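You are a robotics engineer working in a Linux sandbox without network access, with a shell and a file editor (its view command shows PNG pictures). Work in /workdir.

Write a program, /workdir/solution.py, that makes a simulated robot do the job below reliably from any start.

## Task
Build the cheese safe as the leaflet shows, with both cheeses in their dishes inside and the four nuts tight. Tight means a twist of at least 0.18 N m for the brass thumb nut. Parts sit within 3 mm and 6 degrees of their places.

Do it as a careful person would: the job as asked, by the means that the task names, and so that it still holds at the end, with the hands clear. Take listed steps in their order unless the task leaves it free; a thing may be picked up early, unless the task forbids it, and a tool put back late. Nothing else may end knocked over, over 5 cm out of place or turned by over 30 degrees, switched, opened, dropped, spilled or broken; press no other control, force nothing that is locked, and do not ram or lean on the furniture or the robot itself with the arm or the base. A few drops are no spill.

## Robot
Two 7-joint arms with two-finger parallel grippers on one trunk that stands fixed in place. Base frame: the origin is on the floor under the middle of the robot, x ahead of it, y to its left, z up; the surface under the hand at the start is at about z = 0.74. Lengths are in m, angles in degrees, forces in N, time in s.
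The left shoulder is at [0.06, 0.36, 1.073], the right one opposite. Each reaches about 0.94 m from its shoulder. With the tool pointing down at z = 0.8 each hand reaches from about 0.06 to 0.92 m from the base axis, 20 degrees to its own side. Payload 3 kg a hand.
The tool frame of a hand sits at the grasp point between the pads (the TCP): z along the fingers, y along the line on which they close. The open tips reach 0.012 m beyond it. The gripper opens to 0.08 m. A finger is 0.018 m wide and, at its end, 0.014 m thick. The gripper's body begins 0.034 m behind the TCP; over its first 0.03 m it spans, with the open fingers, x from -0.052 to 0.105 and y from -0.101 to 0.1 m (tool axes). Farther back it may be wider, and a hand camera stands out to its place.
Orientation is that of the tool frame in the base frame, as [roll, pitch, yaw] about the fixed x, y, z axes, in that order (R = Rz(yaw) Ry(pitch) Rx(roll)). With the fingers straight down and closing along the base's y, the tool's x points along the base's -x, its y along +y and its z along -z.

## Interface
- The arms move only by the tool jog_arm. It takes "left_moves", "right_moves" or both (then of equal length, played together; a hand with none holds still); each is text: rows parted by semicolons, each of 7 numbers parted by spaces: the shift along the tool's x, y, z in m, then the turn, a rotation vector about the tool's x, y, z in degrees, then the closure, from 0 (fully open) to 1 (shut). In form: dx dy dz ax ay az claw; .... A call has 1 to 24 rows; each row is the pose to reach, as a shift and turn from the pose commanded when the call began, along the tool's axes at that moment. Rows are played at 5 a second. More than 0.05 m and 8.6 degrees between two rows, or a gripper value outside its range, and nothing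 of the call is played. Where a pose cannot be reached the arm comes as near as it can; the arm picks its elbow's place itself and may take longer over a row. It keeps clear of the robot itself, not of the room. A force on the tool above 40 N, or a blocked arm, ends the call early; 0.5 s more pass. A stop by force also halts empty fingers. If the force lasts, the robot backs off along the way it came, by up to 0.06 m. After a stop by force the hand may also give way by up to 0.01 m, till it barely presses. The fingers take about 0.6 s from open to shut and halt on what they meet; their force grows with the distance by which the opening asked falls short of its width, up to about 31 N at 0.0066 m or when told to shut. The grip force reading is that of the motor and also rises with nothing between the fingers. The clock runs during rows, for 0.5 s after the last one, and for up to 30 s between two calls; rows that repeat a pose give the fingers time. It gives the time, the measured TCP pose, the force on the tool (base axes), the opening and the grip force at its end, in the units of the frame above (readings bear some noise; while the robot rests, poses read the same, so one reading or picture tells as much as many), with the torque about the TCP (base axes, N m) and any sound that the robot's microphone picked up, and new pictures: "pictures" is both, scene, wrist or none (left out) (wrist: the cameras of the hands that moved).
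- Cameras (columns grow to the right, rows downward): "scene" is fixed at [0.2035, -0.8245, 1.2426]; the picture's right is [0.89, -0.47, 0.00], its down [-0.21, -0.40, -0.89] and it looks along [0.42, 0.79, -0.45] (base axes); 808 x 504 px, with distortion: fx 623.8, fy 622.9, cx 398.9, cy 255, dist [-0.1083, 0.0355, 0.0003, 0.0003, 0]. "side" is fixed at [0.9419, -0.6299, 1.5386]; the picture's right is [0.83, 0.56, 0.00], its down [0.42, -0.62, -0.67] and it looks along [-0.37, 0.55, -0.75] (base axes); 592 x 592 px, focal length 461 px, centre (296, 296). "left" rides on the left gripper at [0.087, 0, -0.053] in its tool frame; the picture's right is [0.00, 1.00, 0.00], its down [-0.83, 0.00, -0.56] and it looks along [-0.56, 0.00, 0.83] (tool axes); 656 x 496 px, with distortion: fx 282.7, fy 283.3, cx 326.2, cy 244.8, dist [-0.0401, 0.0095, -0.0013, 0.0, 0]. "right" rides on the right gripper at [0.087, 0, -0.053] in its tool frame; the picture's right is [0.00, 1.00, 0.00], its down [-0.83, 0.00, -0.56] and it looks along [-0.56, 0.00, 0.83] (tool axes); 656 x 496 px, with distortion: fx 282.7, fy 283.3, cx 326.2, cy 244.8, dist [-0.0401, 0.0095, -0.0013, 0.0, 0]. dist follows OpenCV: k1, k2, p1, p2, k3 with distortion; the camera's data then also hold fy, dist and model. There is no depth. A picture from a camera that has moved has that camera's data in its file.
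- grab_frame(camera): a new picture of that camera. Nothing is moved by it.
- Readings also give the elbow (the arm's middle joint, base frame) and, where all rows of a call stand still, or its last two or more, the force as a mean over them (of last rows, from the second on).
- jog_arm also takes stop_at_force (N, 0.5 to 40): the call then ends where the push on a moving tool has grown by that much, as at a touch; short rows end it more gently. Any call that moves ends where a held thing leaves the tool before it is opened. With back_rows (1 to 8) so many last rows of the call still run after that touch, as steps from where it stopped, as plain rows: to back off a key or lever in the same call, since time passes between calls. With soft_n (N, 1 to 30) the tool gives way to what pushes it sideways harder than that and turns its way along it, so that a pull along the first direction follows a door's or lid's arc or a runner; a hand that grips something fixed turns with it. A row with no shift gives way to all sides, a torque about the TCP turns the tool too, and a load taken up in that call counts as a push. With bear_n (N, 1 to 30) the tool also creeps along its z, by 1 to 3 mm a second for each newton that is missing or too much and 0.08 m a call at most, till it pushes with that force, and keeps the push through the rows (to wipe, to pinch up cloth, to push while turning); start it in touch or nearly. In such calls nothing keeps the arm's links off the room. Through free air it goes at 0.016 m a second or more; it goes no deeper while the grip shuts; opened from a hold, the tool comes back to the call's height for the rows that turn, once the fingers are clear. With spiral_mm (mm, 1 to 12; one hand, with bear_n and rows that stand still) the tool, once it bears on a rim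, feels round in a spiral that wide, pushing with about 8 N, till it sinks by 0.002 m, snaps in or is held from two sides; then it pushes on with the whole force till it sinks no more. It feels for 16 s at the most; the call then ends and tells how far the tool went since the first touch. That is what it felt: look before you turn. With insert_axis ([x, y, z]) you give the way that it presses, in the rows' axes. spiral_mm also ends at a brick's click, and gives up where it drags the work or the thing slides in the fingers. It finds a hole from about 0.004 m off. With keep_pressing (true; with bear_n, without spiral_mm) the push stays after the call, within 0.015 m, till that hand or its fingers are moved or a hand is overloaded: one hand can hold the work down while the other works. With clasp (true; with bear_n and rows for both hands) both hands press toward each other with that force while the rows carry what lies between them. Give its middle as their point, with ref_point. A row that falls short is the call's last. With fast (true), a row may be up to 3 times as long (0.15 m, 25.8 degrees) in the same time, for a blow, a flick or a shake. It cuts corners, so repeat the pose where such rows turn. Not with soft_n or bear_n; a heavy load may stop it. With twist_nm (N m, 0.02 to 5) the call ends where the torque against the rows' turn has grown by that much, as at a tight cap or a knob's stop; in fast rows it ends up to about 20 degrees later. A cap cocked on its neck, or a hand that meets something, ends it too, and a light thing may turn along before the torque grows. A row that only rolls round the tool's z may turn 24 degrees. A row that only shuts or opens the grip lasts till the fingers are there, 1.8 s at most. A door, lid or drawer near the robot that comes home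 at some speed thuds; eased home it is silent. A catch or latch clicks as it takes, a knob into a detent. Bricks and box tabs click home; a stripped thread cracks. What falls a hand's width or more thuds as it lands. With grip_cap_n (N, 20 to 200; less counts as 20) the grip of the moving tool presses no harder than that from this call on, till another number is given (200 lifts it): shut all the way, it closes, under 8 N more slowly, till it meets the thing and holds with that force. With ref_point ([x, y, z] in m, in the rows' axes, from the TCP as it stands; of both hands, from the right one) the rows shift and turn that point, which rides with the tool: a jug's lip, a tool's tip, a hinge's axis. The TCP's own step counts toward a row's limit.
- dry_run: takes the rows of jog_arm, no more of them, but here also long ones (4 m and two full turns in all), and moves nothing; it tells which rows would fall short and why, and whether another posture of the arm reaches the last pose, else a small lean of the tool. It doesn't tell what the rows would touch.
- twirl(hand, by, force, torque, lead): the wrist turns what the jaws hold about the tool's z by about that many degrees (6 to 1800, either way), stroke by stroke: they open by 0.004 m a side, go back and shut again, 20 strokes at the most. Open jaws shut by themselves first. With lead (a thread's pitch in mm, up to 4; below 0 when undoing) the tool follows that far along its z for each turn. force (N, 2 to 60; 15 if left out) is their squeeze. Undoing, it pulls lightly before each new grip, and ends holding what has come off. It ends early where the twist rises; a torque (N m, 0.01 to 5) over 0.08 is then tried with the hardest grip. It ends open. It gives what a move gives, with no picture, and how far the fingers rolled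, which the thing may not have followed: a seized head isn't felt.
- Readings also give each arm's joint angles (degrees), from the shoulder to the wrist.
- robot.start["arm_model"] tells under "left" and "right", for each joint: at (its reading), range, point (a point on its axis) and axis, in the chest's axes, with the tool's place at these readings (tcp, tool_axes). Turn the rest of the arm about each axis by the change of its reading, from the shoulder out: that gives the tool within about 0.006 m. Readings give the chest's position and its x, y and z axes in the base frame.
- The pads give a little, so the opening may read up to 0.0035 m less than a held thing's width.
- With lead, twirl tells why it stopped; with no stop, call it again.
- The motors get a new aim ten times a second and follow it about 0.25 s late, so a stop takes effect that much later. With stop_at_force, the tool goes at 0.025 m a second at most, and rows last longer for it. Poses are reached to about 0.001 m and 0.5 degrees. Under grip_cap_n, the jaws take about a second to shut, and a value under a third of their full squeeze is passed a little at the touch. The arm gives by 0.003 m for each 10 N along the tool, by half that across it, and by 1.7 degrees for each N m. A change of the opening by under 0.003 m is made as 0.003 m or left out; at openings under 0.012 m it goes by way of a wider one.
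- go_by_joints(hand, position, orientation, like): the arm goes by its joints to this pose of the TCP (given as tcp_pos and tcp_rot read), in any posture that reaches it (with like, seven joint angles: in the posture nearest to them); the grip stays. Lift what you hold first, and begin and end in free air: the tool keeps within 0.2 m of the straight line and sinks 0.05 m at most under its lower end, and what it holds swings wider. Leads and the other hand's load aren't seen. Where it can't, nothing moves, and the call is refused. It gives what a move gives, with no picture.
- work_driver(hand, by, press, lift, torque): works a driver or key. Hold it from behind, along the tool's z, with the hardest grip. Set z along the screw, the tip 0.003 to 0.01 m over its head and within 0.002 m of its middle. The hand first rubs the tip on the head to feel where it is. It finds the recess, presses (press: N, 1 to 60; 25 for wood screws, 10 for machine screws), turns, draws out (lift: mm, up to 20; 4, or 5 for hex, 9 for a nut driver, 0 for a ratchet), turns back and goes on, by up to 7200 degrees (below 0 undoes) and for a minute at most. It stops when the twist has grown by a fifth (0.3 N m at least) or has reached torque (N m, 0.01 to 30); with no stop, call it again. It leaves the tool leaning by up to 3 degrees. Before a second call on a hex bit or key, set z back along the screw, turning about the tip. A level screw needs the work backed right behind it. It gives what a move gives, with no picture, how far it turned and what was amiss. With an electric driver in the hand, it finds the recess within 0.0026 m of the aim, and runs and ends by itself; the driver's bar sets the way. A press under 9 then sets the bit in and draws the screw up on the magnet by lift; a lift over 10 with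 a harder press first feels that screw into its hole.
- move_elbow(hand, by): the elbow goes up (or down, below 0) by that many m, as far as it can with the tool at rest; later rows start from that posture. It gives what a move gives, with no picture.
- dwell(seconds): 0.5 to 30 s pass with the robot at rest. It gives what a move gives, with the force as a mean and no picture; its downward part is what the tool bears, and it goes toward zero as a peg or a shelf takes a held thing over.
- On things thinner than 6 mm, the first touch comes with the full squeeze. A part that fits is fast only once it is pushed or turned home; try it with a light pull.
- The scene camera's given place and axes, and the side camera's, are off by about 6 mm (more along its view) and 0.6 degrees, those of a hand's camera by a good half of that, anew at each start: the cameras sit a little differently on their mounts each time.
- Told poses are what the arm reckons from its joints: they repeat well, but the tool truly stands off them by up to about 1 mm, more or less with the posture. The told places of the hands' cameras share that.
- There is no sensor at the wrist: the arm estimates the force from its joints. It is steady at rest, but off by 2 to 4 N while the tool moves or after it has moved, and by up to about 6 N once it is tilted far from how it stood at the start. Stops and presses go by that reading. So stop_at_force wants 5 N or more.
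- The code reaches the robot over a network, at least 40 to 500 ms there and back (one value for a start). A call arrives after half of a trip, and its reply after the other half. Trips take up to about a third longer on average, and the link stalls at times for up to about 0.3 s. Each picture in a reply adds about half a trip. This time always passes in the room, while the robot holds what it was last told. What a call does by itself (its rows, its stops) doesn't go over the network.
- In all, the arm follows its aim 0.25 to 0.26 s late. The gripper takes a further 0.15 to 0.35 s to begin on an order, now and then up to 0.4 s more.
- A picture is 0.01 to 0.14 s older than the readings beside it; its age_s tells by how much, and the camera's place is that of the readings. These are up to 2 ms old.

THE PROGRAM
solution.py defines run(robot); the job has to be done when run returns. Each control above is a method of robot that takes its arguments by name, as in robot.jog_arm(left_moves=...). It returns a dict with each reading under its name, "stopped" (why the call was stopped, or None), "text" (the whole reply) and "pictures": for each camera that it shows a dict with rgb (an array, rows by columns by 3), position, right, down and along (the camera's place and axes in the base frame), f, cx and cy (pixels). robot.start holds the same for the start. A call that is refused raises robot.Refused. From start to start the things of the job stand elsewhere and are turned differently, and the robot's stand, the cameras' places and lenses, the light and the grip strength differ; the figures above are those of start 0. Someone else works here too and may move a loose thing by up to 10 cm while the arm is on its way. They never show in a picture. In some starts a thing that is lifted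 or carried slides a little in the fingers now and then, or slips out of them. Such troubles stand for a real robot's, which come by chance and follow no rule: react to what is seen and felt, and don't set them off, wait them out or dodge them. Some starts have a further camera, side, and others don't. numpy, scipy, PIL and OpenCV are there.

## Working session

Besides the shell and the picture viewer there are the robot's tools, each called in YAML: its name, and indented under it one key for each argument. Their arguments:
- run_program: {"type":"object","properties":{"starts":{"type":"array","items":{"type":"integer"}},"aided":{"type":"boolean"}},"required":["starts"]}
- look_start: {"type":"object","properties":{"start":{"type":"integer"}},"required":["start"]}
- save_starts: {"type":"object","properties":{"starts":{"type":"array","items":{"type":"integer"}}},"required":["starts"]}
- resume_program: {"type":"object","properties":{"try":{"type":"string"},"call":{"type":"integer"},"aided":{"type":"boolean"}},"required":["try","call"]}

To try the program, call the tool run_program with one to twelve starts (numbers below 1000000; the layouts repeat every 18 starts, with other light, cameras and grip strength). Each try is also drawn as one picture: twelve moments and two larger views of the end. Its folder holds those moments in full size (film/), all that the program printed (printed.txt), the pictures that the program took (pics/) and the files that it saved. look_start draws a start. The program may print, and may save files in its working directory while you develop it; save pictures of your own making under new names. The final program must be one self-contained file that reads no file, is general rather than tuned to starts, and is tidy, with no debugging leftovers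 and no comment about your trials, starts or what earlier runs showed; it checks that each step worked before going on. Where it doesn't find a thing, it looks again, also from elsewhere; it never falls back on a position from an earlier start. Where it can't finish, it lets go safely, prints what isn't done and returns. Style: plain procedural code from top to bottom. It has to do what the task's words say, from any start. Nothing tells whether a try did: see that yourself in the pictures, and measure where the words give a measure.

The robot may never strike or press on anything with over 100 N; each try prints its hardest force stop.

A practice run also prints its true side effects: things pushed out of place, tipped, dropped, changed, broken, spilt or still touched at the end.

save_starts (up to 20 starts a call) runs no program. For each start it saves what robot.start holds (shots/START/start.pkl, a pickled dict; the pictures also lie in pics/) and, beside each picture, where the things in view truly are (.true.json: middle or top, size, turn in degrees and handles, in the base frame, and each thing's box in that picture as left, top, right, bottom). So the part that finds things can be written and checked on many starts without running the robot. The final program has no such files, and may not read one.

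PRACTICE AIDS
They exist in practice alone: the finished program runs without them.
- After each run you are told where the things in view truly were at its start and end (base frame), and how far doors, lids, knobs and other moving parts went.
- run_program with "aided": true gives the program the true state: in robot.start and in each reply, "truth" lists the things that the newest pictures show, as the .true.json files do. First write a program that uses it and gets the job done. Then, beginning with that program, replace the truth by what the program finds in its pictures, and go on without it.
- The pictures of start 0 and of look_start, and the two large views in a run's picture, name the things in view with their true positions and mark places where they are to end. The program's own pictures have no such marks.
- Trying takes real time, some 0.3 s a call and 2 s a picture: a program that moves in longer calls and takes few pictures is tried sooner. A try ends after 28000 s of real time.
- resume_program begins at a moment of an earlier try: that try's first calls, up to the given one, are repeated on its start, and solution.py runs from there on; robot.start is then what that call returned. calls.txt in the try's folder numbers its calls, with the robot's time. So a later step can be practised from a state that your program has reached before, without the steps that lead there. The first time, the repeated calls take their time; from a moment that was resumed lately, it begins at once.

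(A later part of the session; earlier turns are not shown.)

run_program:
  starts: [115,200,206,209,210,213,214,215,199,203]

```text
start 115: the program ran to its end; ended at 388 s after 205 calls; force stops 0; side effects: none; picture: runs/021_start115/film.png
truly, at the start (base frame, m): cheese safe base middle [0.564, 0.104, 0.813], turned 172.0 degrees; corner post middle [0.432, 0.473, 0.802], turned -75.0 degrees; corner post middle [0.447, 0.417, 0.802], turned -75.0 degrees; corner post middle [0.462, 0.361, 0.802], turned 15.0 degrees; corner post middle [0.476, 0.305, 0.802], turned 105.0 degrees; gauze panel middle [0.598, 0.355, 0.798], turned -88.0 degrees; gauze panel middle [0.645, 0.357, 0.798], turned -88.0 degrees; gauze panel middle [0.693, 0.359, 0.798], turned -88.0 degrees; back board middle [0.741, 0.361, 0.798], turned -88.0 degrees; small cured cheese middle [0.624, -0.383, 0.759], turned -29.0 degrees; small cured cheese middle [0.37, -0.183, 0.759], turned -86.0 degrees; cheese safe roof middle [0.67, -0.197, 0.758], turned -81.0 degrees; brass thumb nut middle [0.451, -0.365, 0.748], turned -176.0 degrees; brass thumb nut middle [0.407, -0.265, 0.748], turned -87.0 degrees; brass thumb nut middle [0.475, -0.072, 0.748], turned 129.0 degrees; brass thumb nut middle [0.864, 0.289, 0.748], turned -99.0 degrees
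truly, at the end (base frame, m): cheese safe base middle [0.564, 0.104, 0.813], turned 172.0 degrees; corner post middle [0.658, 0.173, 0.812], turned 171.0 degrees; corner post middle [0.505, 0.391, 0.759], turned -131.0 degrees; corner post middle [0.472, 0.034, 0.812], turned -8.0 degrees; corner post middle [0.635, 0.011, 0.812], turned 82.0 degrees; gauze panel middle [0.598, 0.355, 0.798], turned -88.0 degrees; gauze panel middle [0.645, 0.359, 0.798], turned -88.0 degrees; gauze panel middle [0.694, 0.359, 0.798], turned -88.0 degrees; back board middle [0.782, 0.06, 0.743], turned 83.0 degrees; small cured cheese middle [0.635, -0.394, 0.759], turned -33.0 degrees; small cured cheese middle [0.597, 0.099, 0.783], turned -64.0 degrees; cheese safe roof middle [0.67, -0.197, 0.758], turned -81.0 degrees; brass thumb nut middle [0.606, 0.037, 0.77], turned -138.0 degrees; brass thumb nut middle [0.568, -0.035, 0.748], turned 21.0 degrees; brass thumb nut middle [0.475, -0.072, 0.748], turned 129.0 degrees; brass thumb nut middle [0.864, 0.289, 0.748], turned -99.0 degrees
The cheese safe is built.
[41] SLIP nut 8.6s [array([634.3,  10.4, 937.6])]
[58] SLIP cheese 4.1s [array([ 623.6, -382.9,  941.6])]
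[126] SLIP post 5.0s [array([ 466.3,  347.3, 1020.4])]
[160] SLIP board 5.2s [array([ 650.5,  245.4, 1021. ])]
[176] SLIP panel 4.6s [array([ 632.7,  319.6, 1020.6])]
[194] SLIP nut 6.5s [array([ 527.8,    2.9, 1021.2])]
END t=388 calls 205 views 50 cpu 33

start 200: the program ran to its end; ended at 565 s after 303 calls; force stops 0; side effects: none; picture: runs/021_start200/film.png
truly, at the start (base frame, m): cheese safe base middle [0.615, 0.044, 0.813], turned 102.0 degrees; corner post middle [0.369, 0.293, 0.802], turned -64.0 degrees; corner post middle [0.394, 0.241, 0.802], turned -64.0 degrees; corner post middle [0.42, 0.189, 0.802], turned 26.0 degrees; corner post middle [0.445, 0.137, 0.802], turned 116.0 degrees; gauze panel middle [0.596, 0.336, 0.798], turned -92.0 degrees; gauze panel middle [0.644, 0.335, 0.798], turned -92.0 degrees; gauze panel middle [0.692, 0.334, 0.798], turned -92.0 degrees; back board middle [0.74, 0.332, 0.798], turned -92.0 degrees; small cured cheese middle [0.417, -0.386, 0.759], turned -117.0 degrees; small cured cheese middle [0.475, -0.266, 0.759], turned 64.0 degrees; cheese safe roof middle [0.675, -0.363, 0.758], turned -21.0 degrees; brass thumb nut middle [0.497, -0.174, 0.748], turned 18.0 degrees; brass thumb nut middle [0.659, -0.198, 0.748], turned 68.0 degrees; brass thumb nut middle [0.731, -0.154, 0.748], turned 32.0 degrees; brass thumb nut middle [0.669, -0.141, 0.748], turned 165.0 degrees
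truly, at the end (base frame, m): cheese safe base middle [0.615, 0.044, 0.813], turned 102.0 degrees; corner post middle [0.518, 0.108, 0.812], turned -78.0 degrees; corner post middle [0.394, 0.241, 0.802], turned -64.0 degrees; corner post middle [0.551, -0.053, 0.812], turned 12.0 degrees; corner post middle [0.713, -0.019, 0.812], turned 102.0 degrees; gauze panel middle [0.596, 0.336, 0.798], turned -92.0 degrees; gauze panel middle [0.644, 0.335, 0.798], turned -91.0 degrees; gauze panel middle [0.692, 0.334, 0.798], turned -92.0 degrees; back board middle [0.74, 0.332, 0.798], turned -92.0 degrees; small cured cheese middle [0.428, -0.389, 0.759], turned -116.0 degrees; small cured cheese middle [0.476, -0.266, 0.759], turned 66.0 degrees; cheese safe roof middle [0.675, -0.363, 0.758], turned -21.0 degrees; brass thumb nut middle [0.497, -0.174, 0.748], turned 18.0 degrees; brass thumb nut middle [0.62, 0.004, 0.772], turned -109.0 degrees; brass thumb nut middle [0.731, -0.156, 0.748], turned 32.0 degrees; brass thumb nut middle [0.669, -0.141, 0.748], turned 165.0 degrees
The cheese safe is built.
[35] SLIP nut 6.6s [array([ 620.2,   25.6, 1000.3])]
[54] SLIP cheese 7.2s [array([ 418.1, -386.8,  937.9])]
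[72]   insert cheese False [ 0.4  0.4 15.9] [2.1 0.3 0.6]
[78]   insert cheese False [ 0.1  0.  16.1] [ 2.1 -1.3  0.7]
[84]   insert cheese False [-0.2  0.1 15.7] [2.  2.  1.2]
[102]   insert cheese False [-0.1 -0.2 16.2] [0.1 2.3 1.2]
[108]   insert cheese False [ 0.1 -0.1 16.2] [0.6 0.  0.8]
[114]   insert cheese False [ 0.3  0.  16.2] [1.8 0.4 1.4]
[132]   insert cheese False [ 0.2  0.8 15.7] [ 2.  -0.4  2.1]
[138]   insert cheese False [ 0.2 -0.7 15.9] [0.3 0.3 0.7]
[144]   insert cheese False [ 0.7 -0.1 16. ] [2.1 0.4 0.6]
[162]   insert cheese False [ 0.4  0.2 16.4] [-2.8  0.2 -0.1]
[168]   insert cheese False [-0.3  0.3 16.1] [ 0.3 -0.1  1.1]
[174]   insert cheese False [ 0.2  0.  16.4] [ 0.2 -0.2  1.2]
END t=565 calls 303 views 63 cpu 38

start 206: the program ran to its end; ended at 420 s after 192 calls; force stops 0; side effects: none; picture: runs/021_start206/film.png
truly, at the start (base frame, m): cheese safe base middle [0.411, 0.037, 0.813], turned 110.0 degrees; corner post middle [0.442, 0.408, 0.802], turned -90.0 degrees; corner post middle [0.442, 0.35, 0.802], turned -90.0 degrees; corner post middle [0.442, 0.292, 0.802], turned 0.0 degrees; corner post middle [0.441, 0.234, 0.802], turned 90.0 degrees; gauze panel middle [0.633, 0.308, 0.798], turned -118.0 degrees; gauze panel middle [0.676, 0.286, 0.798], turned -118.0 degrees; gauze panel middle [0.719, 0.264, 0.798], turned -118.0 degrees; back board middle [0.761, 0.241, 0.798], turned -118.0 degrees; small cured cheese middle [0.684, 0.071, 0.759], turned -109.0 degrees; small cured cheese middle [0.467, -0.361, 0.759], turned 70.0 degrees; cheese safe roof middle [0.659, -0.283, 0.758], turned -100.0 degrees; brass thumb nut middle [0.64, -0.449, 0.748], turned 22.0 degrees; brass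 thumb nut middle [0.358, -0.157, 0.748], turned -41.0 degrees; brass thumb nut middle [0.728, -0.126, 0.748], turned -31.0 degrees; brass thumb nut middle [0.635, -0.027, 0.748], turned -93.0 degrees
truly, at the end (base frame, m): cheese safe base middle [0.411, 0.037, 0.813], turned 110.0 degrees; corner post middle [0.459, 0.143, 0.812], turned -160.0 degrees; corner post middle [0.353, 0.136, 0.772], turned -159.0 degrees; corner post middle [0.362, -0.068, 0.812], turned 20.0 degrees; corner post middle [0.516, -0.011, 0.812], turned 110.0 degrees; gauze panel middle [0.633, 0.308, 0.798], turned -118.0 degrees; gauze panel middle [0.676, 0.285, 0.798], turned -118.0 degrees; gauze panel middle [0.716, 0.265, 0.799], turned -118.0 degrees; back board middle [0.579, 0.016, 0.755], turned 88.0 degrees; small cured cheese middle [0.568, 0.165, 0.759], turned 113.0 degrees; small cured cheese middle [0.423, 0.006, 0.783], turned 136.0 degrees; cheese safe roof middle [0.659, -0.283, 0.758], turned -100.0 degrees; brass thumb nut middle [0.265, -0.171, 0.748], turned -67.0 degrees; brass thumb nut middle [0.358, -0.157, 0.748], turned -41.0 degrees; brass thumb nut middle [0.728, -0.126, 0.748], turned -31.0 degrees; brass thumb nut middle [0.636, -0.027, 0.748], turned -94.0 degrees
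The cheese safe is built.
[36] SLIP nut 7.0s [array([ 528.6, -213.3, 1018.9])]
[54] SLIP cheese 10.6s [array([ 411.9,   34.6, 1021.8])]
[126] SLIP post 8.2s [array([ 385.2,   28.2, 1019. ])]
[163] SLIP board 5.4s [array([ 641.8,  180.5, 1020.5])]
[179] SLIP panel 6.6s [array([ 642.1,  257.3, 1019.7])]
END t=420 calls 192 views 47 cpu 36

start 209: the program ran to its end; ended at 463 s after 241 calls; force stops 0; side effects: none; picture: runs/021_start209/film.png
truly, at the start (base frame, m): cheese safe base middle [0.486, 0.017, 0.813], turned -108.0 degrees; corner post middle [0.421, 0.378, 0.802], turned -63.0 degrees; corner post middle [0.447, 0.327, 0.802], turned -63.0 degrees; corner post middle [0.474, 0.275, 0.802], turned 27.0 degrees; corner post middle [0.5, 0.224, 0.802], turned 117.0 degrees; gauze panel middle [0.659, 0.272, 0.798], turned -98.0 degrees; gauze panel middle [0.707, 0.265, 0.798], turned -98.0 degrees; gauze panel middle [0.754, 0.258, 0.798], turned -98.0 degrees; back board middle [0.802, 0.251, 0.798], turned -98.0 degrees; small cured cheese middle [0.8, 0.033, 0.759], turned 5.0 degrees; small cured cheese middle [0.486, -0.249, 0.759], turned 84.0 degrees; cheese safe roof middle [0.672, -0.357, 0.758], turned -88.0 degrees; brass thumb nut middle [0.418, -0.178, 0.748], turned -75.0 degrees; brass thumb nut middle [0.682, -0.146, 0.748], turned 121.0 degrees; brass thumb nut middle [0.688, 0.048, 0.748], turned 117.0 degrees; brass thumb nut middle [0.721, -0.086, 0.748], turned 118.0 degrees
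truly, at the end (base frame, m): cheese safe base middle [0.486, 0.017, 0.813], turned -108.0 degrees; corner post middle [0.434, 0.121, 0.812], turned -107.0 degrees; corner post middle [0.45, 0.298, 0.802], turned -67.0 degrees; corner post middle [0.382, -0.035, 0.812], turned -16.0 degrees; corner post middle [0.59, 0.069, 0.812], turned 162.0 degrees; gauze panel middle [0.659, 0.272, 0.798], turned -98.0 degrees; gauze panel middle [0.425, 0.04, 0.814], turned -108.0 degrees; gauze panel middle [0.754, 0.258, 0.798], turned -98.0 degrees; back board middle [0.408, 0.043, 0.814], turned -108.0 degrees; small cured cheese middle [0.801, 0.033, 0.797], turned 4.0 degrees; small cured cheese middle [0.803, 0.032, 0.759], turned -179.0 degrees; cheese safe roof middle [0.672, -0.357, 0.758], turned -88.0 degrees; brass thumb nut middle [0.418, -0.179, 0.748], turned -75.0 degrees; brass thumb nut middle [0.538, -0.087, 0.886], turned 135.0 degrees; brass thumb nut middle [0.688, 0.048, 0.748], turned 117.0 degrees; brass thumb nut middle [0.721, -0.086, 0.748], turned 118.0 degrees
The cheese safe is built.
[38] SLIP nut 4.8s [array([ 417.7, -177.3,  934.2])]
[59] SLIP cheese 9.7s [array([476. , -15. , 946.4])]
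[81]   insert cheese False [ 0.1 -1.1 19. ] [-1.9  1.6 -2.5]
[87]   insert cheese False [-0.4  0.3 18.6] [-2.4  2.7  0.1]
[93]   insert cheese False [ 0.1 -0.8 18.1] [-4.   3.8 -1.5]
[102] find_again cheese [799.5  32.7 778. ]
[113]   -> False [799.5  32.7 778. ] []
[113] fit_part cheese FAILED
[157] SLIP post 4.8s [array([ 459.5,  244.9, 1020.7])]
[195] SLIP board 10.2s [array([ 408.8,   42. , 1008.3])]
[212] SLIP panel 7.1s [array([ 408.2,   42.3, 1007.5])]
[232] SLIP nut 9.2s [array([537.2, -87.3, 938.2])]
END t=463 calls 241 views 58 cpu 37

start 210: the program ran to its end; ended at 430 s after 206 calls; force stops 0; side effects: cs cheese1 was dropped, not set down; cs nut0 was dropped, not set down; cs nut1 was dropped, not set down; picture: runs/021_start210/film.png
truly, at the start (base frame, m): cheese safe base middle [0.587, 0.098, 0.813], turned -5.0 degrees; corner post middle [0.57, 0.434, 0.802], turned -87.0 degrees; corner post middle [0.573, 0.376, 0.802], turned -87.0 degrees; corner post middle [0.575, 0.318, 0.802], turned 3.0 degrees; corner post middle [0.578, 0.26, 0.802], turned 93.0 degrees; gauze panel middle [0.695, 0.345, 0.798], turned -73.0 degrees; gauze panel middle [0.74, 0.359, 0.798], turned -73.0 degrees; gauze panel middle [0.786, 0.373, 0.798], turned -73.0 degrees; back board middle [0.832, 0.387, 0.798], turned -73.0 degrees; small cured cheese middle [0.554, -0.173, 0.759], turned 90.0 degrees; small cured cheese middle [0.572, -0.34, 0.759], turned 51.0 degrees; cheese safe roof middle [0.765, -0.17, 0.758], turned -92.0 degrees; brass thumb nut middle [0.459, -0.113, 0.748], turned 123.0 degrees; brass thumb nut middle [0.455, -0.183, 0.748], turned 73.0 degrees; brass thumb nut middle [0.838, 0.132, 0.748], turned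 -66.0 degrees; brass thumb nut middle [0.58, -0.109, 0.748], turned -178.0 degrees
truly, at the end (base frame, m): cheese safe base middle [0.587, 0.098, 0.813], turned -5.0 degrees; corner post middle [0.676, 0.172, 0.812], turned 177.0 degrees; corner post middle [0.514, 0.252, 0.759], turned -61.0 degrees; corner post middle [0.498, 0.023, 0.812], turned -6.0 degrees; corner post middle [0.661, 0.009, 0.812], turned 85.0 degrees; gauze panel middle [0.695, 0.345, 0.798], turned -73.0 degrees; gauze panel middle [0.505, 0.105, 0.814], turned -95.0 degrees; gauze panel middle [0.786, 0.373, 0.798], turned -73.0 degrees; back board middle [0.633, 0.265, 0.761], turned -48.0 degrees; small cured cheese middle [0.62, 0.095, 0.783], turned 100.0 degrees; small cured cheese middle [0.643, -0.155, 0.765], turned 145.0 degrees; cheese safe roof middle [0.765, -0.17, 0.758], turned -92.0 degrees; brass thumb nut middle [0.592, 0.155, 0.773], turned -118.0 degrees; brass thumb nut middle [0.454, -0.185, 0.748], turned 66.0 degrees; brass thumb nut middle [0.838, 0.132, 0.748], turned -66.0 degrees; brass thumb nut middle [0.58, -0.109, 0.748], turned -178.0 degrees
The cheese safe is built.
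[40] SLIP nut 5.6s [array([ 454.3, -183.8, 1020.2])]
[60] SLIP cheese 9.4s [array([ 581. , -121.6, 1020.8])]
[128] SLIP post 6.3s [array([ 567. ,  249.9, 1019.2])]
[162] SLIP board 6.9s [array([ 653.7,  195.2, 1020.5])]
[180] SLIP panel 10.0s [array([ 505.5,  105.1, 1007.4])]
[197] SLIP nut 7.3s [array([587.5, 116.5, 999.9])]
END t=430 calls 206 views 50 cpu 33

start 213: the program ran to its end; ended at 418 s after 205 calls; force stops 0; side effects: none; picture: runs/021_start213/film.png
truly, at the start (base frame, m): cheese safe base middle [0.495, -0.011, 0.813], turned -104.0 degrees; corner post middle [0.569, 0.338, 0.802], turned -115.0 degrees; corner post middle [0.544, 0.285, 0.802], turned -115.0 degrees; corner post middle [0.52, 0.232, 0.802], turned -25.0 degrees; corner post middle [0.496, 0.18, 0.802], turned 65.0 degrees; gauze panel middle [0.692, 0.253, 0.798], turned -114.0 degrees; gauze panel middle [0.736, 0.234, 0.798], turned -114.0 degrees; gauze panel middle [0.779, 0.214, 0.798], turned -114.0 degrees; back board middle [0.823, 0.195, 0.798], turned -114.0 degrees; small cured cheese middle [0.699, 0.003, 0.759], turned 141.0 degrees; small cured cheese middle [0.433, -0.258, 0.759], turned -30.0 degrees; cheese safe roof middle [0.744, -0.303, 0.758], turned -88.0 degrees; brass thumb nut middle [0.617, -0.504, 0.748], turned -130.0 degrees; brass thumb nut middle [0.823, -0.444, 0.748], turned 29.0 degrees; brass thumb nut middle [0.861, 0.053, 0.748], turned 176.0 degrees; brass thumb nut middle [0.7, -0.071, 0.748], turned -165.0 degrees
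truly, at the end (base frame, m): cheese safe base middle [0.495, -0.011, 0.813], turned -104.0 degrees; corner post middle [0.435, 0.088, 0.812], turned -104.0 degrees; corner post middle [0.5, 0.261, 0.764], turned -104.0 degrees; corner post middle [0.395, -0.071, 0.812], turned -14.0 degrees; corner post middle [0.594, 0.048, 0.812], turned 166.0 degrees; gauze panel middle [0.692, 0.253, 0.798], turned -114.0 degrees; gauze panel middle [0.53, 0.304, 0.769], turned 150.0 degrees; gauze panel middle [0.779, 0.214, 0.798], turned -114.0 degrees; back board middle [0.823, 0.194, 0.798], turned -114.0 degrees; small cured cheese middle [0.508, 0.031, 0.788], turned 116.0 degrees; small cured cheese middle [0.486, -0.043, 0.783], turned -13.0 degrees; cheese safe roof middle [0.744, -0.303, 0.758], turned -88.0 degrees; brass thumb nut middle [0.616, -0.505, 0.748], turned -127.0 degrees; brass thumb nut middle [0.823, -0.444, 0.748], turned 29.0 degrees; brass thumb nut middle [0.861, 0.053, 0.748], turned 176.0 degrees; brass thumb nut middle [0.555, -0.111, 0.886], turned -164.0 degrees
The cheese safe is built.
[34] SLIP nut 2.6s [array([ 616.4, -504.4,  805.5])]
[53] SLIP cheese 8.5s [array([503.1,  21.4, 946.8])]
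[127] SLIP post 5.1s [array([ 531.,  208., 1019.])]
[160] SLIP board 4.0s [array([823.2, 195.5, 947. ])]
[176] SLIP panel 6.1s [array([ 556.9,   66.5, 1019.2])]
[196] SLIP nut 9.6s [array([ 555. , -110.9,  938.4])]
END t=418 calls 205 views 50 cpu 36

start 214: the program ran to its end; ended at 592 s after 261 calls; force stops 2, the hardest at 40 N; side effects: cs cheese0 was dropped, not set down; cs nut0 was dropped, not set down; cs nut2 was dropped, not set down; picture: runs/021_start214/film.png
truly, at the start (base frame, m): cheese safe base middle [0.44, -0.086, 0.813], turned 4.0 degrees; corner post middle [0.481, 0.314, 0.802], turned -122.0 degrees; corner post middle [0.451, 0.265, 0.802], turned -122.0 degrees; corner post middle [0.42, 0.215, 0.802], turned -32.0 degrees; corner post middle [0.389, 0.166, 0.802], turned 58.0 degrees; gauze panel middle [0.629, 0.103, 0.798], turned -61.0 degrees; gauze panel middle [0.671, 0.126, 0.798], turned -61.0 degrees; gauze panel middle [0.714, 0.149, 0.798], turned -61.0 degrees; back board middle [0.756, 0.172, 0.798], turned -61.0 degrees; small cured cheese middle [0.441, -0.513, 0.759], turned -139.0 degrees; small cured cheese middle [0.487, -0.404, 0.759], turned -53.0 degrees; cheese safe roof middle [0.714, -0.316, 0.758], turned -88.0 degrees; brass thumb nut middle [0.535, -0.25, 0.748], turned -60.0 degrees; brass thumb nut middle [0.621, -0.483, 0.748], turned 91.0 degrees; brass thumb nut middle [0.583, -0.097, 0.748], turned -93.0 degrees; brass thumb nut middle [0.805, -0.047, 0.748], turned 102.0 degrees
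truly, at the end (base frame, m): cheese safe base middle [0.44, -0.086, 0.813], turned 4.0 degrees; corner post middle [0.516, 0.002, 0.812], turned -176.0 degrees; corner post middle [0.503, 0.061, 0.752], turned 65.0 degrees; corner post middle [0.353, -0.01, 0.812], turned -86.0 degrees; corner post middle [0.528, -0.162, 0.812], turned 94.0 degrees; gauze panel middle [0.629, 0.102, 0.798], turned -61.0 degrees; gauze panel middle [0.455, -0.084, 0.816], turned -176.0 degrees; gauze panel middle [0.713, 0.149, 0.798], turned -61.0 degrees; back board middle [0.608, 0.004, 0.814], turned -62.0 degrees; small cured cheese middle [0.488, -0.404, 0.759], turned -125.0 degrees; small cured cheese middle [0.488, -0.404, 0.797], turned -55.0 degrees; cheese safe roof middle [0.714, -0.316, 0.758], turned -88.0 degrees; brass thumb nut middle [0.479, -0.164, 0.776], turned -40.0 degrees; brass thumb nut middle [0.621, -0.483, 0.748], turned 91.0 degrees; brass thumb nut middle [0.705, -0.182, 0.748], turned -113.0 degrees; brass thumb nut middle [0.805, -0.047, 0.748], turned 102.0 degrees
The cheese safe is built.
[37] SLIP nut 6.8s [array([ 524.9, -100.5, 1020.6])]
[55] SLIP cheese 12.3s [array([472.8, -84.1, 947.2])]
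[76]   insert cheese False [ 6.   1.4 31.5] [ 0.2 -1.5  2. ]
[81] jog_arm STOPPED stopped in row 5 (right hand): the force on the tool passed its limit at 40 N (the readings are from after the stop); the commanded pose is now the me
[81]   insert cheese False [ 1.4 -1.  30.1] [ 0.2 -1.2 -2.4]
[86] jog_arm STOPPED stopped in row 5 (right hand): the force on the tool passed its limit at 40 N (the readings are from after the stop); the commanded pose is now the me
[86]   insert cheese False [ 1.9 -0.2 29.2] [-0.8  0.2 -1.8]
[104]   insert cheese False [ 3.8  2.  28.5] [-0.3 -0.3  1.6]
[110]   insert cheese False [ 3.8 -0.1 24.2] [-0.9 -1.7 -3.6]
[116]   insert cheese False [-0.4  0.1 18.5] [-0.4 -0.9 -3.6]
[125] find_again cheese [ 487.5 -405.1  778. ]
[135]   -> False [ 487.5 -405.1  778. ] []
[135] fit_part cheese FAILED
[181] SLIP post 7.3s [array([ 439.2,  132. , 1019.4])]
END t=592 calls 261 views 62 cpu 40

start 215: the program ran to its end; ended at 843 s after 317 calls; force stops 0; side effects: none; picture: runs/021_start215/film.png
truly, at the start (base frame, m): cheese safe base middle [0.665, -0.078, 0.813], turned -88.0 degrees; corner post middle [0.567, 0.288, 0.802], turned -95.0 degrees; corner post middle [0.562, 0.23, 0.802], turned -95.0 degrees; corner post middle [0.557, 0.172, 0.802], turned -5.0 degrees; corner post middle [0.551, 0.114, 0.802], turned 85.0 degrees; gauze panel middle [0.699, 0.248, 0.798], turned -113.0 degrees; gauze panel middle [0.743, 0.229, 0.798], turned -113.0 degrees; gauze panel middle [0.787, 0.211, 0.798], turned -113.0 degrees; back board middle [0.832, 0.192, 0.798], turned -113.0 degrees; small cured cheese middle [0.495, -0.154, 0.759], turned 133.0 degrees; small cured cheese middle [0.665, -0.532, 0.759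], turned -129.0 degrees; cheese safe roof middle [0.719, -0.331, 0.758], turned -96.0 degrees; brass thumb nut middle [0.444, -0.4, 0.748], turned 66.0 degrees; brass thumb nut middle [0.536, -0.609, 0.748], turned -48.0 degrees; brass thumb nut middle [0.468, -0.245, 0.748], turned -9.0 degrees; brass thumb nut middle [0.812, 0.049, 0.748], turned -37.0 degrees
truly, at the end (base frame, m): cheese safe base middle [0.665, -0.078, 0.813], turned -88.0 degrees; corner post middle [0.582, 0.348, 0.759], turned 137.0 degrees; corner post middle [0.839, -0.039, 0.752], turned 96.0 degrees; corner post middle [0.579, 0.001, 0.812], turned -88.0 degrees; corner post middle [0.743, 0.006, 0.812], turned -178.0 degrees; gauze panel middle [0.699, 0.248, 0.798], turned -113.0 degrees; gauze panel middle [0.725, 0.18, 0.816], turned -93.0 degrees; gauze panel middle [0.787, 0.211, 0.798], turned -113.0 degrees; back board middle [0.836, 0.191, 0.798], turned -113.0 degrees; small cured cheese middle [0.664, -0.045, 0.783], turned 100.0 degrees; small cured cheese middle [0.665, -0.532, 0.759], turned -129.0 degrees; cheese safe roof middle [0.719, -0.331, 0.758], turned -96.0 degrees; brass thumb nut middle [0.586, -0.163, 0.885], turned 34.0 degrees; brass thumb nut middle [0.536, -0.609, 0.748], turned -48.0 degrees; brass thumb nut middle [0.642, -0.08, 0.777], turned -32.0 degrees; brass thumb nut middle [0.812, 0.049, 0.748], turned -37.0 degrees
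The cheese safe is built.
[38] SLIP nut 9.8s [array([ 586.6, -163.2,  937.5])]
[54] find_again cheese [ 495.6 -154.2  778. ]
[58]   -> True [487.9 -95.7 778. ] []
[116] SLIP post 7.6s [array([ 690.6,  -80. , 1018. ])]
[139]   insert post False [  0.5  -0.4 135.3] [ 1.1 -0.3  0.4]
[150]   insert post False [  0.5   4.  127.6] [-0.4 -2.2  7.2]
[161]   insert post False [ -1.9   3.1 121.9] [ 2.8 -0.5  7.6]
[180]   insert post False [  0.3   0.4 131.1] [ 0.5 -0.1 -0.3]
[191]   insert post False [  1.1   1.9 130.2] [-1.8  0.2  7.3]
[202]   insert post False [ -1.2   0.3 126.8] [-2.2 -2.7  7.4]
[221]   insert post False [  0.5   0.1 130.6] [ 0.9 -1.6  1.5]
[232]   insert post False [ -0.6   1.8 126. ] [-0.5  0.4  8. ]
[243]   insert post False [  3.1   0.2 119.3] [-3.3  2.7  8.1]
[252] find_again post [568.8 289.1 852. ]
END t=843 calls 317 views 66 cpu 36

start 199: the program ran to its end; ended at 404 s after 201 calls; force stops 0; side effects: none; picture: runs/021_start199/film.png
truly, at the start (base frame, m): cheese safe base middle [0.688, 0.061, 0.813], turned 9.0 degrees; corner post middle [0.779, -0.302, 0.802], turned 94.0 degrees; corner post middle [0.775, -0.244, 0.802], turned 94.0 degrees; corner post middle [0.772, -0.186, 0.802], turned -176.0 degrees; corner post middle [0.768, -0.128, 0.802], turned -86.0 degrees; gauze panel middle [0.612, -0.215, 0.798], turned 85.0 degrees; gauze panel middle [0.564, -0.211, 0.798], turned 85.0 degrees; gauze panel middle [0.516, -0.207, 0.798], turned 85.0 degrees; back board middle [0.469, -0.203, 0.798], turned 85.0 degrees; small cured cheese middle [0.846, 0.24, 0.759], turned 5.0 degrees; small cured cheese middle [0.752, 0.396, 0.759], turned -49.0 degrees; cheese safe roof middle [0.576, 0.326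, 0.758], turned -88.0 degrees; brass thumb nut middle [0.746, 0.243, 0.748], turned -163.0 degrees; brass thumb nut middle [0.694, 0.488, 0.748], turned -6.0 degrees; brass thumb nut middle [0.511, 0.089, 0.748], turned -43.0 degrees; brass thumb nut middle [0.388, -0.206, 0.748], turned -127.0 degrees
truly, at the end (base frame, m): cheese safe base middle [0.689, 0.061, 0.813], turned 10.0 degrees; corner post middle [0.775, -0.279, 0.802], turned 88.0 degrees; corner post middle [0.622, -0.033, 0.812], turned 10.0 degrees; corner post middle [0.593, 0.129, 0.812], turned -75.0 degrees; corner post middle [0.784, -0.006, 0.812], turned 99.0 degrees; gauze panel middle [0.623, -0.163, 0.816], turned 71.0 degrees; gauze panel middle [0.564, -0.211, 0.798], turned 85.0 degrees; gauze panel middle [0.516, -0.207, 0.798], turned 85.0 degrees; back board middle [0.607, 0.068, 0.772], turned 23.0 degrees; small cured cheese middle [0.721, 0.067, 0.783], turned 3.0 degrees; small cured cheese middle [0.752, 0.396, 0.759], turned -49.0 degrees; cheese safe roof middle [0.576, 0.326, 0.758], turned -88.0 degrees; brass thumb nut middle [0.746, 0.243, 0.748], turned -163.0 degrees; brass thumb nut middle [0.694, 0.488, 0.748], turned -6.0 degrees; brass thumb nut middle [0.652, -0.022, 0.776], turned -132.0 degrees; brass thumb nut middle [0.388, -0.207, 0.748], turned -127.0 degrees
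The cheese safe is built.
[36] SLIP nut 8.1s [array([621.1, -33.8, 937.8])]
[51] find_again cheese [845.7 240.4 778. ]
[55]   -> True [796.6 318.1 778. ] []
[80] SLIP post 4.9s [array([ 758.3, -237.5, 1021.2])]
[99]   insert post False [0.7 0.4 3.2] [ 2.2 -1.1  2.1]
[157] SLIP board 6.9s [array([ 669.4,   58. , 1008.8])]
[173] SLIP panel 5.1s [array([ 629.6, -133.3, 1019.9])]
[192] SLIP nut 5.0s [array([ 387.8, -206.5, 1020.2])]
END t=404 calls 201 views 51 cpu 36

start 203: the program ran to its end; ended at 562 s after 257 calls; force stops 0; side effects: cs cheese0 was dropped, not set down; cs cheese1 was dropped, not set down; cs nut3 was dropped, not set down; picture: runs/021_start203/film.png
truly, at the start (base frame, m): cheese safe base middle [0.693, 0.042, 0.813], turned -13.0 degrees; corner post middle [0.411, 0.375, 0.802], turned -87.0 degrees; corner post middle [0.413, 0.317, 0.802], turned -87.0 degrees; corner post middle [0.416, 0.259, 0.802], turned 3.0 degrees; corner post middle [0.419, 0.201, 0.802], turned 93.0 degrees; gauze panel middle [0.651, 0.31, 0.798], turned -101.0 degrees; gauze panel middle [0.698, 0.3, 0.798], turned -101.0 degrees; gauze panel middle [0.745, 0.291, 0.798], turned -101.0 degrees; back board middle [0.793, 0.281, 0.798], turned -101.0 degrees; small cured cheese middle [0.397, -0.084, 0.759], turned -46.0 degrees; small cured cheese middle [0.61, -0.171, 0.759], turned 95.0 degrees; cheese safe roof middle [0.719, -0.374, 0.758], turned 145.0 degrees; brass thumb nut middle [0.522, -0.1, 0.748], turned 34.0 degrees; brass thumb nut middle [0.341, -0.369, 0.748], turned -80.0 degrees; brass thumb nut middle [0.731, -0.113, 0.748], turned -61.0 degrees; brass thumb nut middle [0.53, 0.186, 0.748], turned -129.0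 degrees
truly, at the end (base frame, m): cheese safe base middle [0.693, 0.042, 0.813], turned -13.0 degrees; corner post middle [0.558, 0.213, 0.79], turned -142.0 degrees; corner post middle [0.413, 0.317, 0.802], turned -73.0 degrees; corner post middle [0.632, 0.14, 0.812], turned -104.0 degrees; corner post middle [0.593, -0.019, 0.812], turned -14.0 degrees; gauze panel middle [0.651, 0.31, 0.798], turned -101.0 degrees; gauze panel middle [0.699, 0.301, 0.798], turned -101.0 degrees; gauze panel middle [0.745, 0.291, 0.798], turned -101.0 degrees; back board middle [0.674, -0.04, 0.814], turned -14.0 degrees; small cured cheese middle [0.728, 0.033, 0.783], turned -22.0 degrees; small cured cheese middle [0.651, 0.052, 0.791], turned -171.0 degrees; cheese safe roof middle [0.719, -0.374, 0.758], turned 145.0 degrees; brass thumb nut middle [0.522, -0.1, 0.748], turned 34.0 degrees; brass thumb nut middle [0.341, -0.369, 0.748], turned -80.0 degrees; brass thumb nut middle [0.733, -0.114, 0.748], turned -60.0 degrees; brass thumb nut middle [0.515, 0.043, 0.748], turned -142.0 degrees
The cheese safe is built.
[36] SLIP nut 7.8s [array([ 683.9,   26.7, 1001.3])]
[56] SLIP cheese 11.0s [array([725.5,  33.7, 946.8])]
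[69] find_again cheese [ 609.5 -171.   778. ]
[75]   -> True [ 535.4 -173.6  778. ] []
[85] SLIP cheese 5.7s [array([ 668.2,   -0.5, 1021. ])]
[86] find_again cheese [ 668.3   -0.6 1035.1]
[90]   -> True [ 624.5 -131.8  778. ] []
[102]   insert cheese False [ 2.3 -0.6 23.3] [-1.3  0.1 -1.5]
[108]   insert cheese False [ 2.4 -1.3 22. ] [1.  0.2 1.8]
[110] SLIP cheese 24.4s [array([727.6,  33.9, 936.1])]
[111] find_again cheese [727.4  33.7 949.8]
[122]   -> False [727.4  33.7 949.8] []
[122] fit_part cheese FAILED
[166] SLIP post 5.0s [array([413. , 316.5, 977.2])]
END t=561 calls 257 views 66 cpu 38
```

```bash
ls /workdir/runs/021*/drop* | wc -l; df -h /workdir | tail -1
```

```text
57
/dev/vda        252G  6.4G   75G   8% /
```

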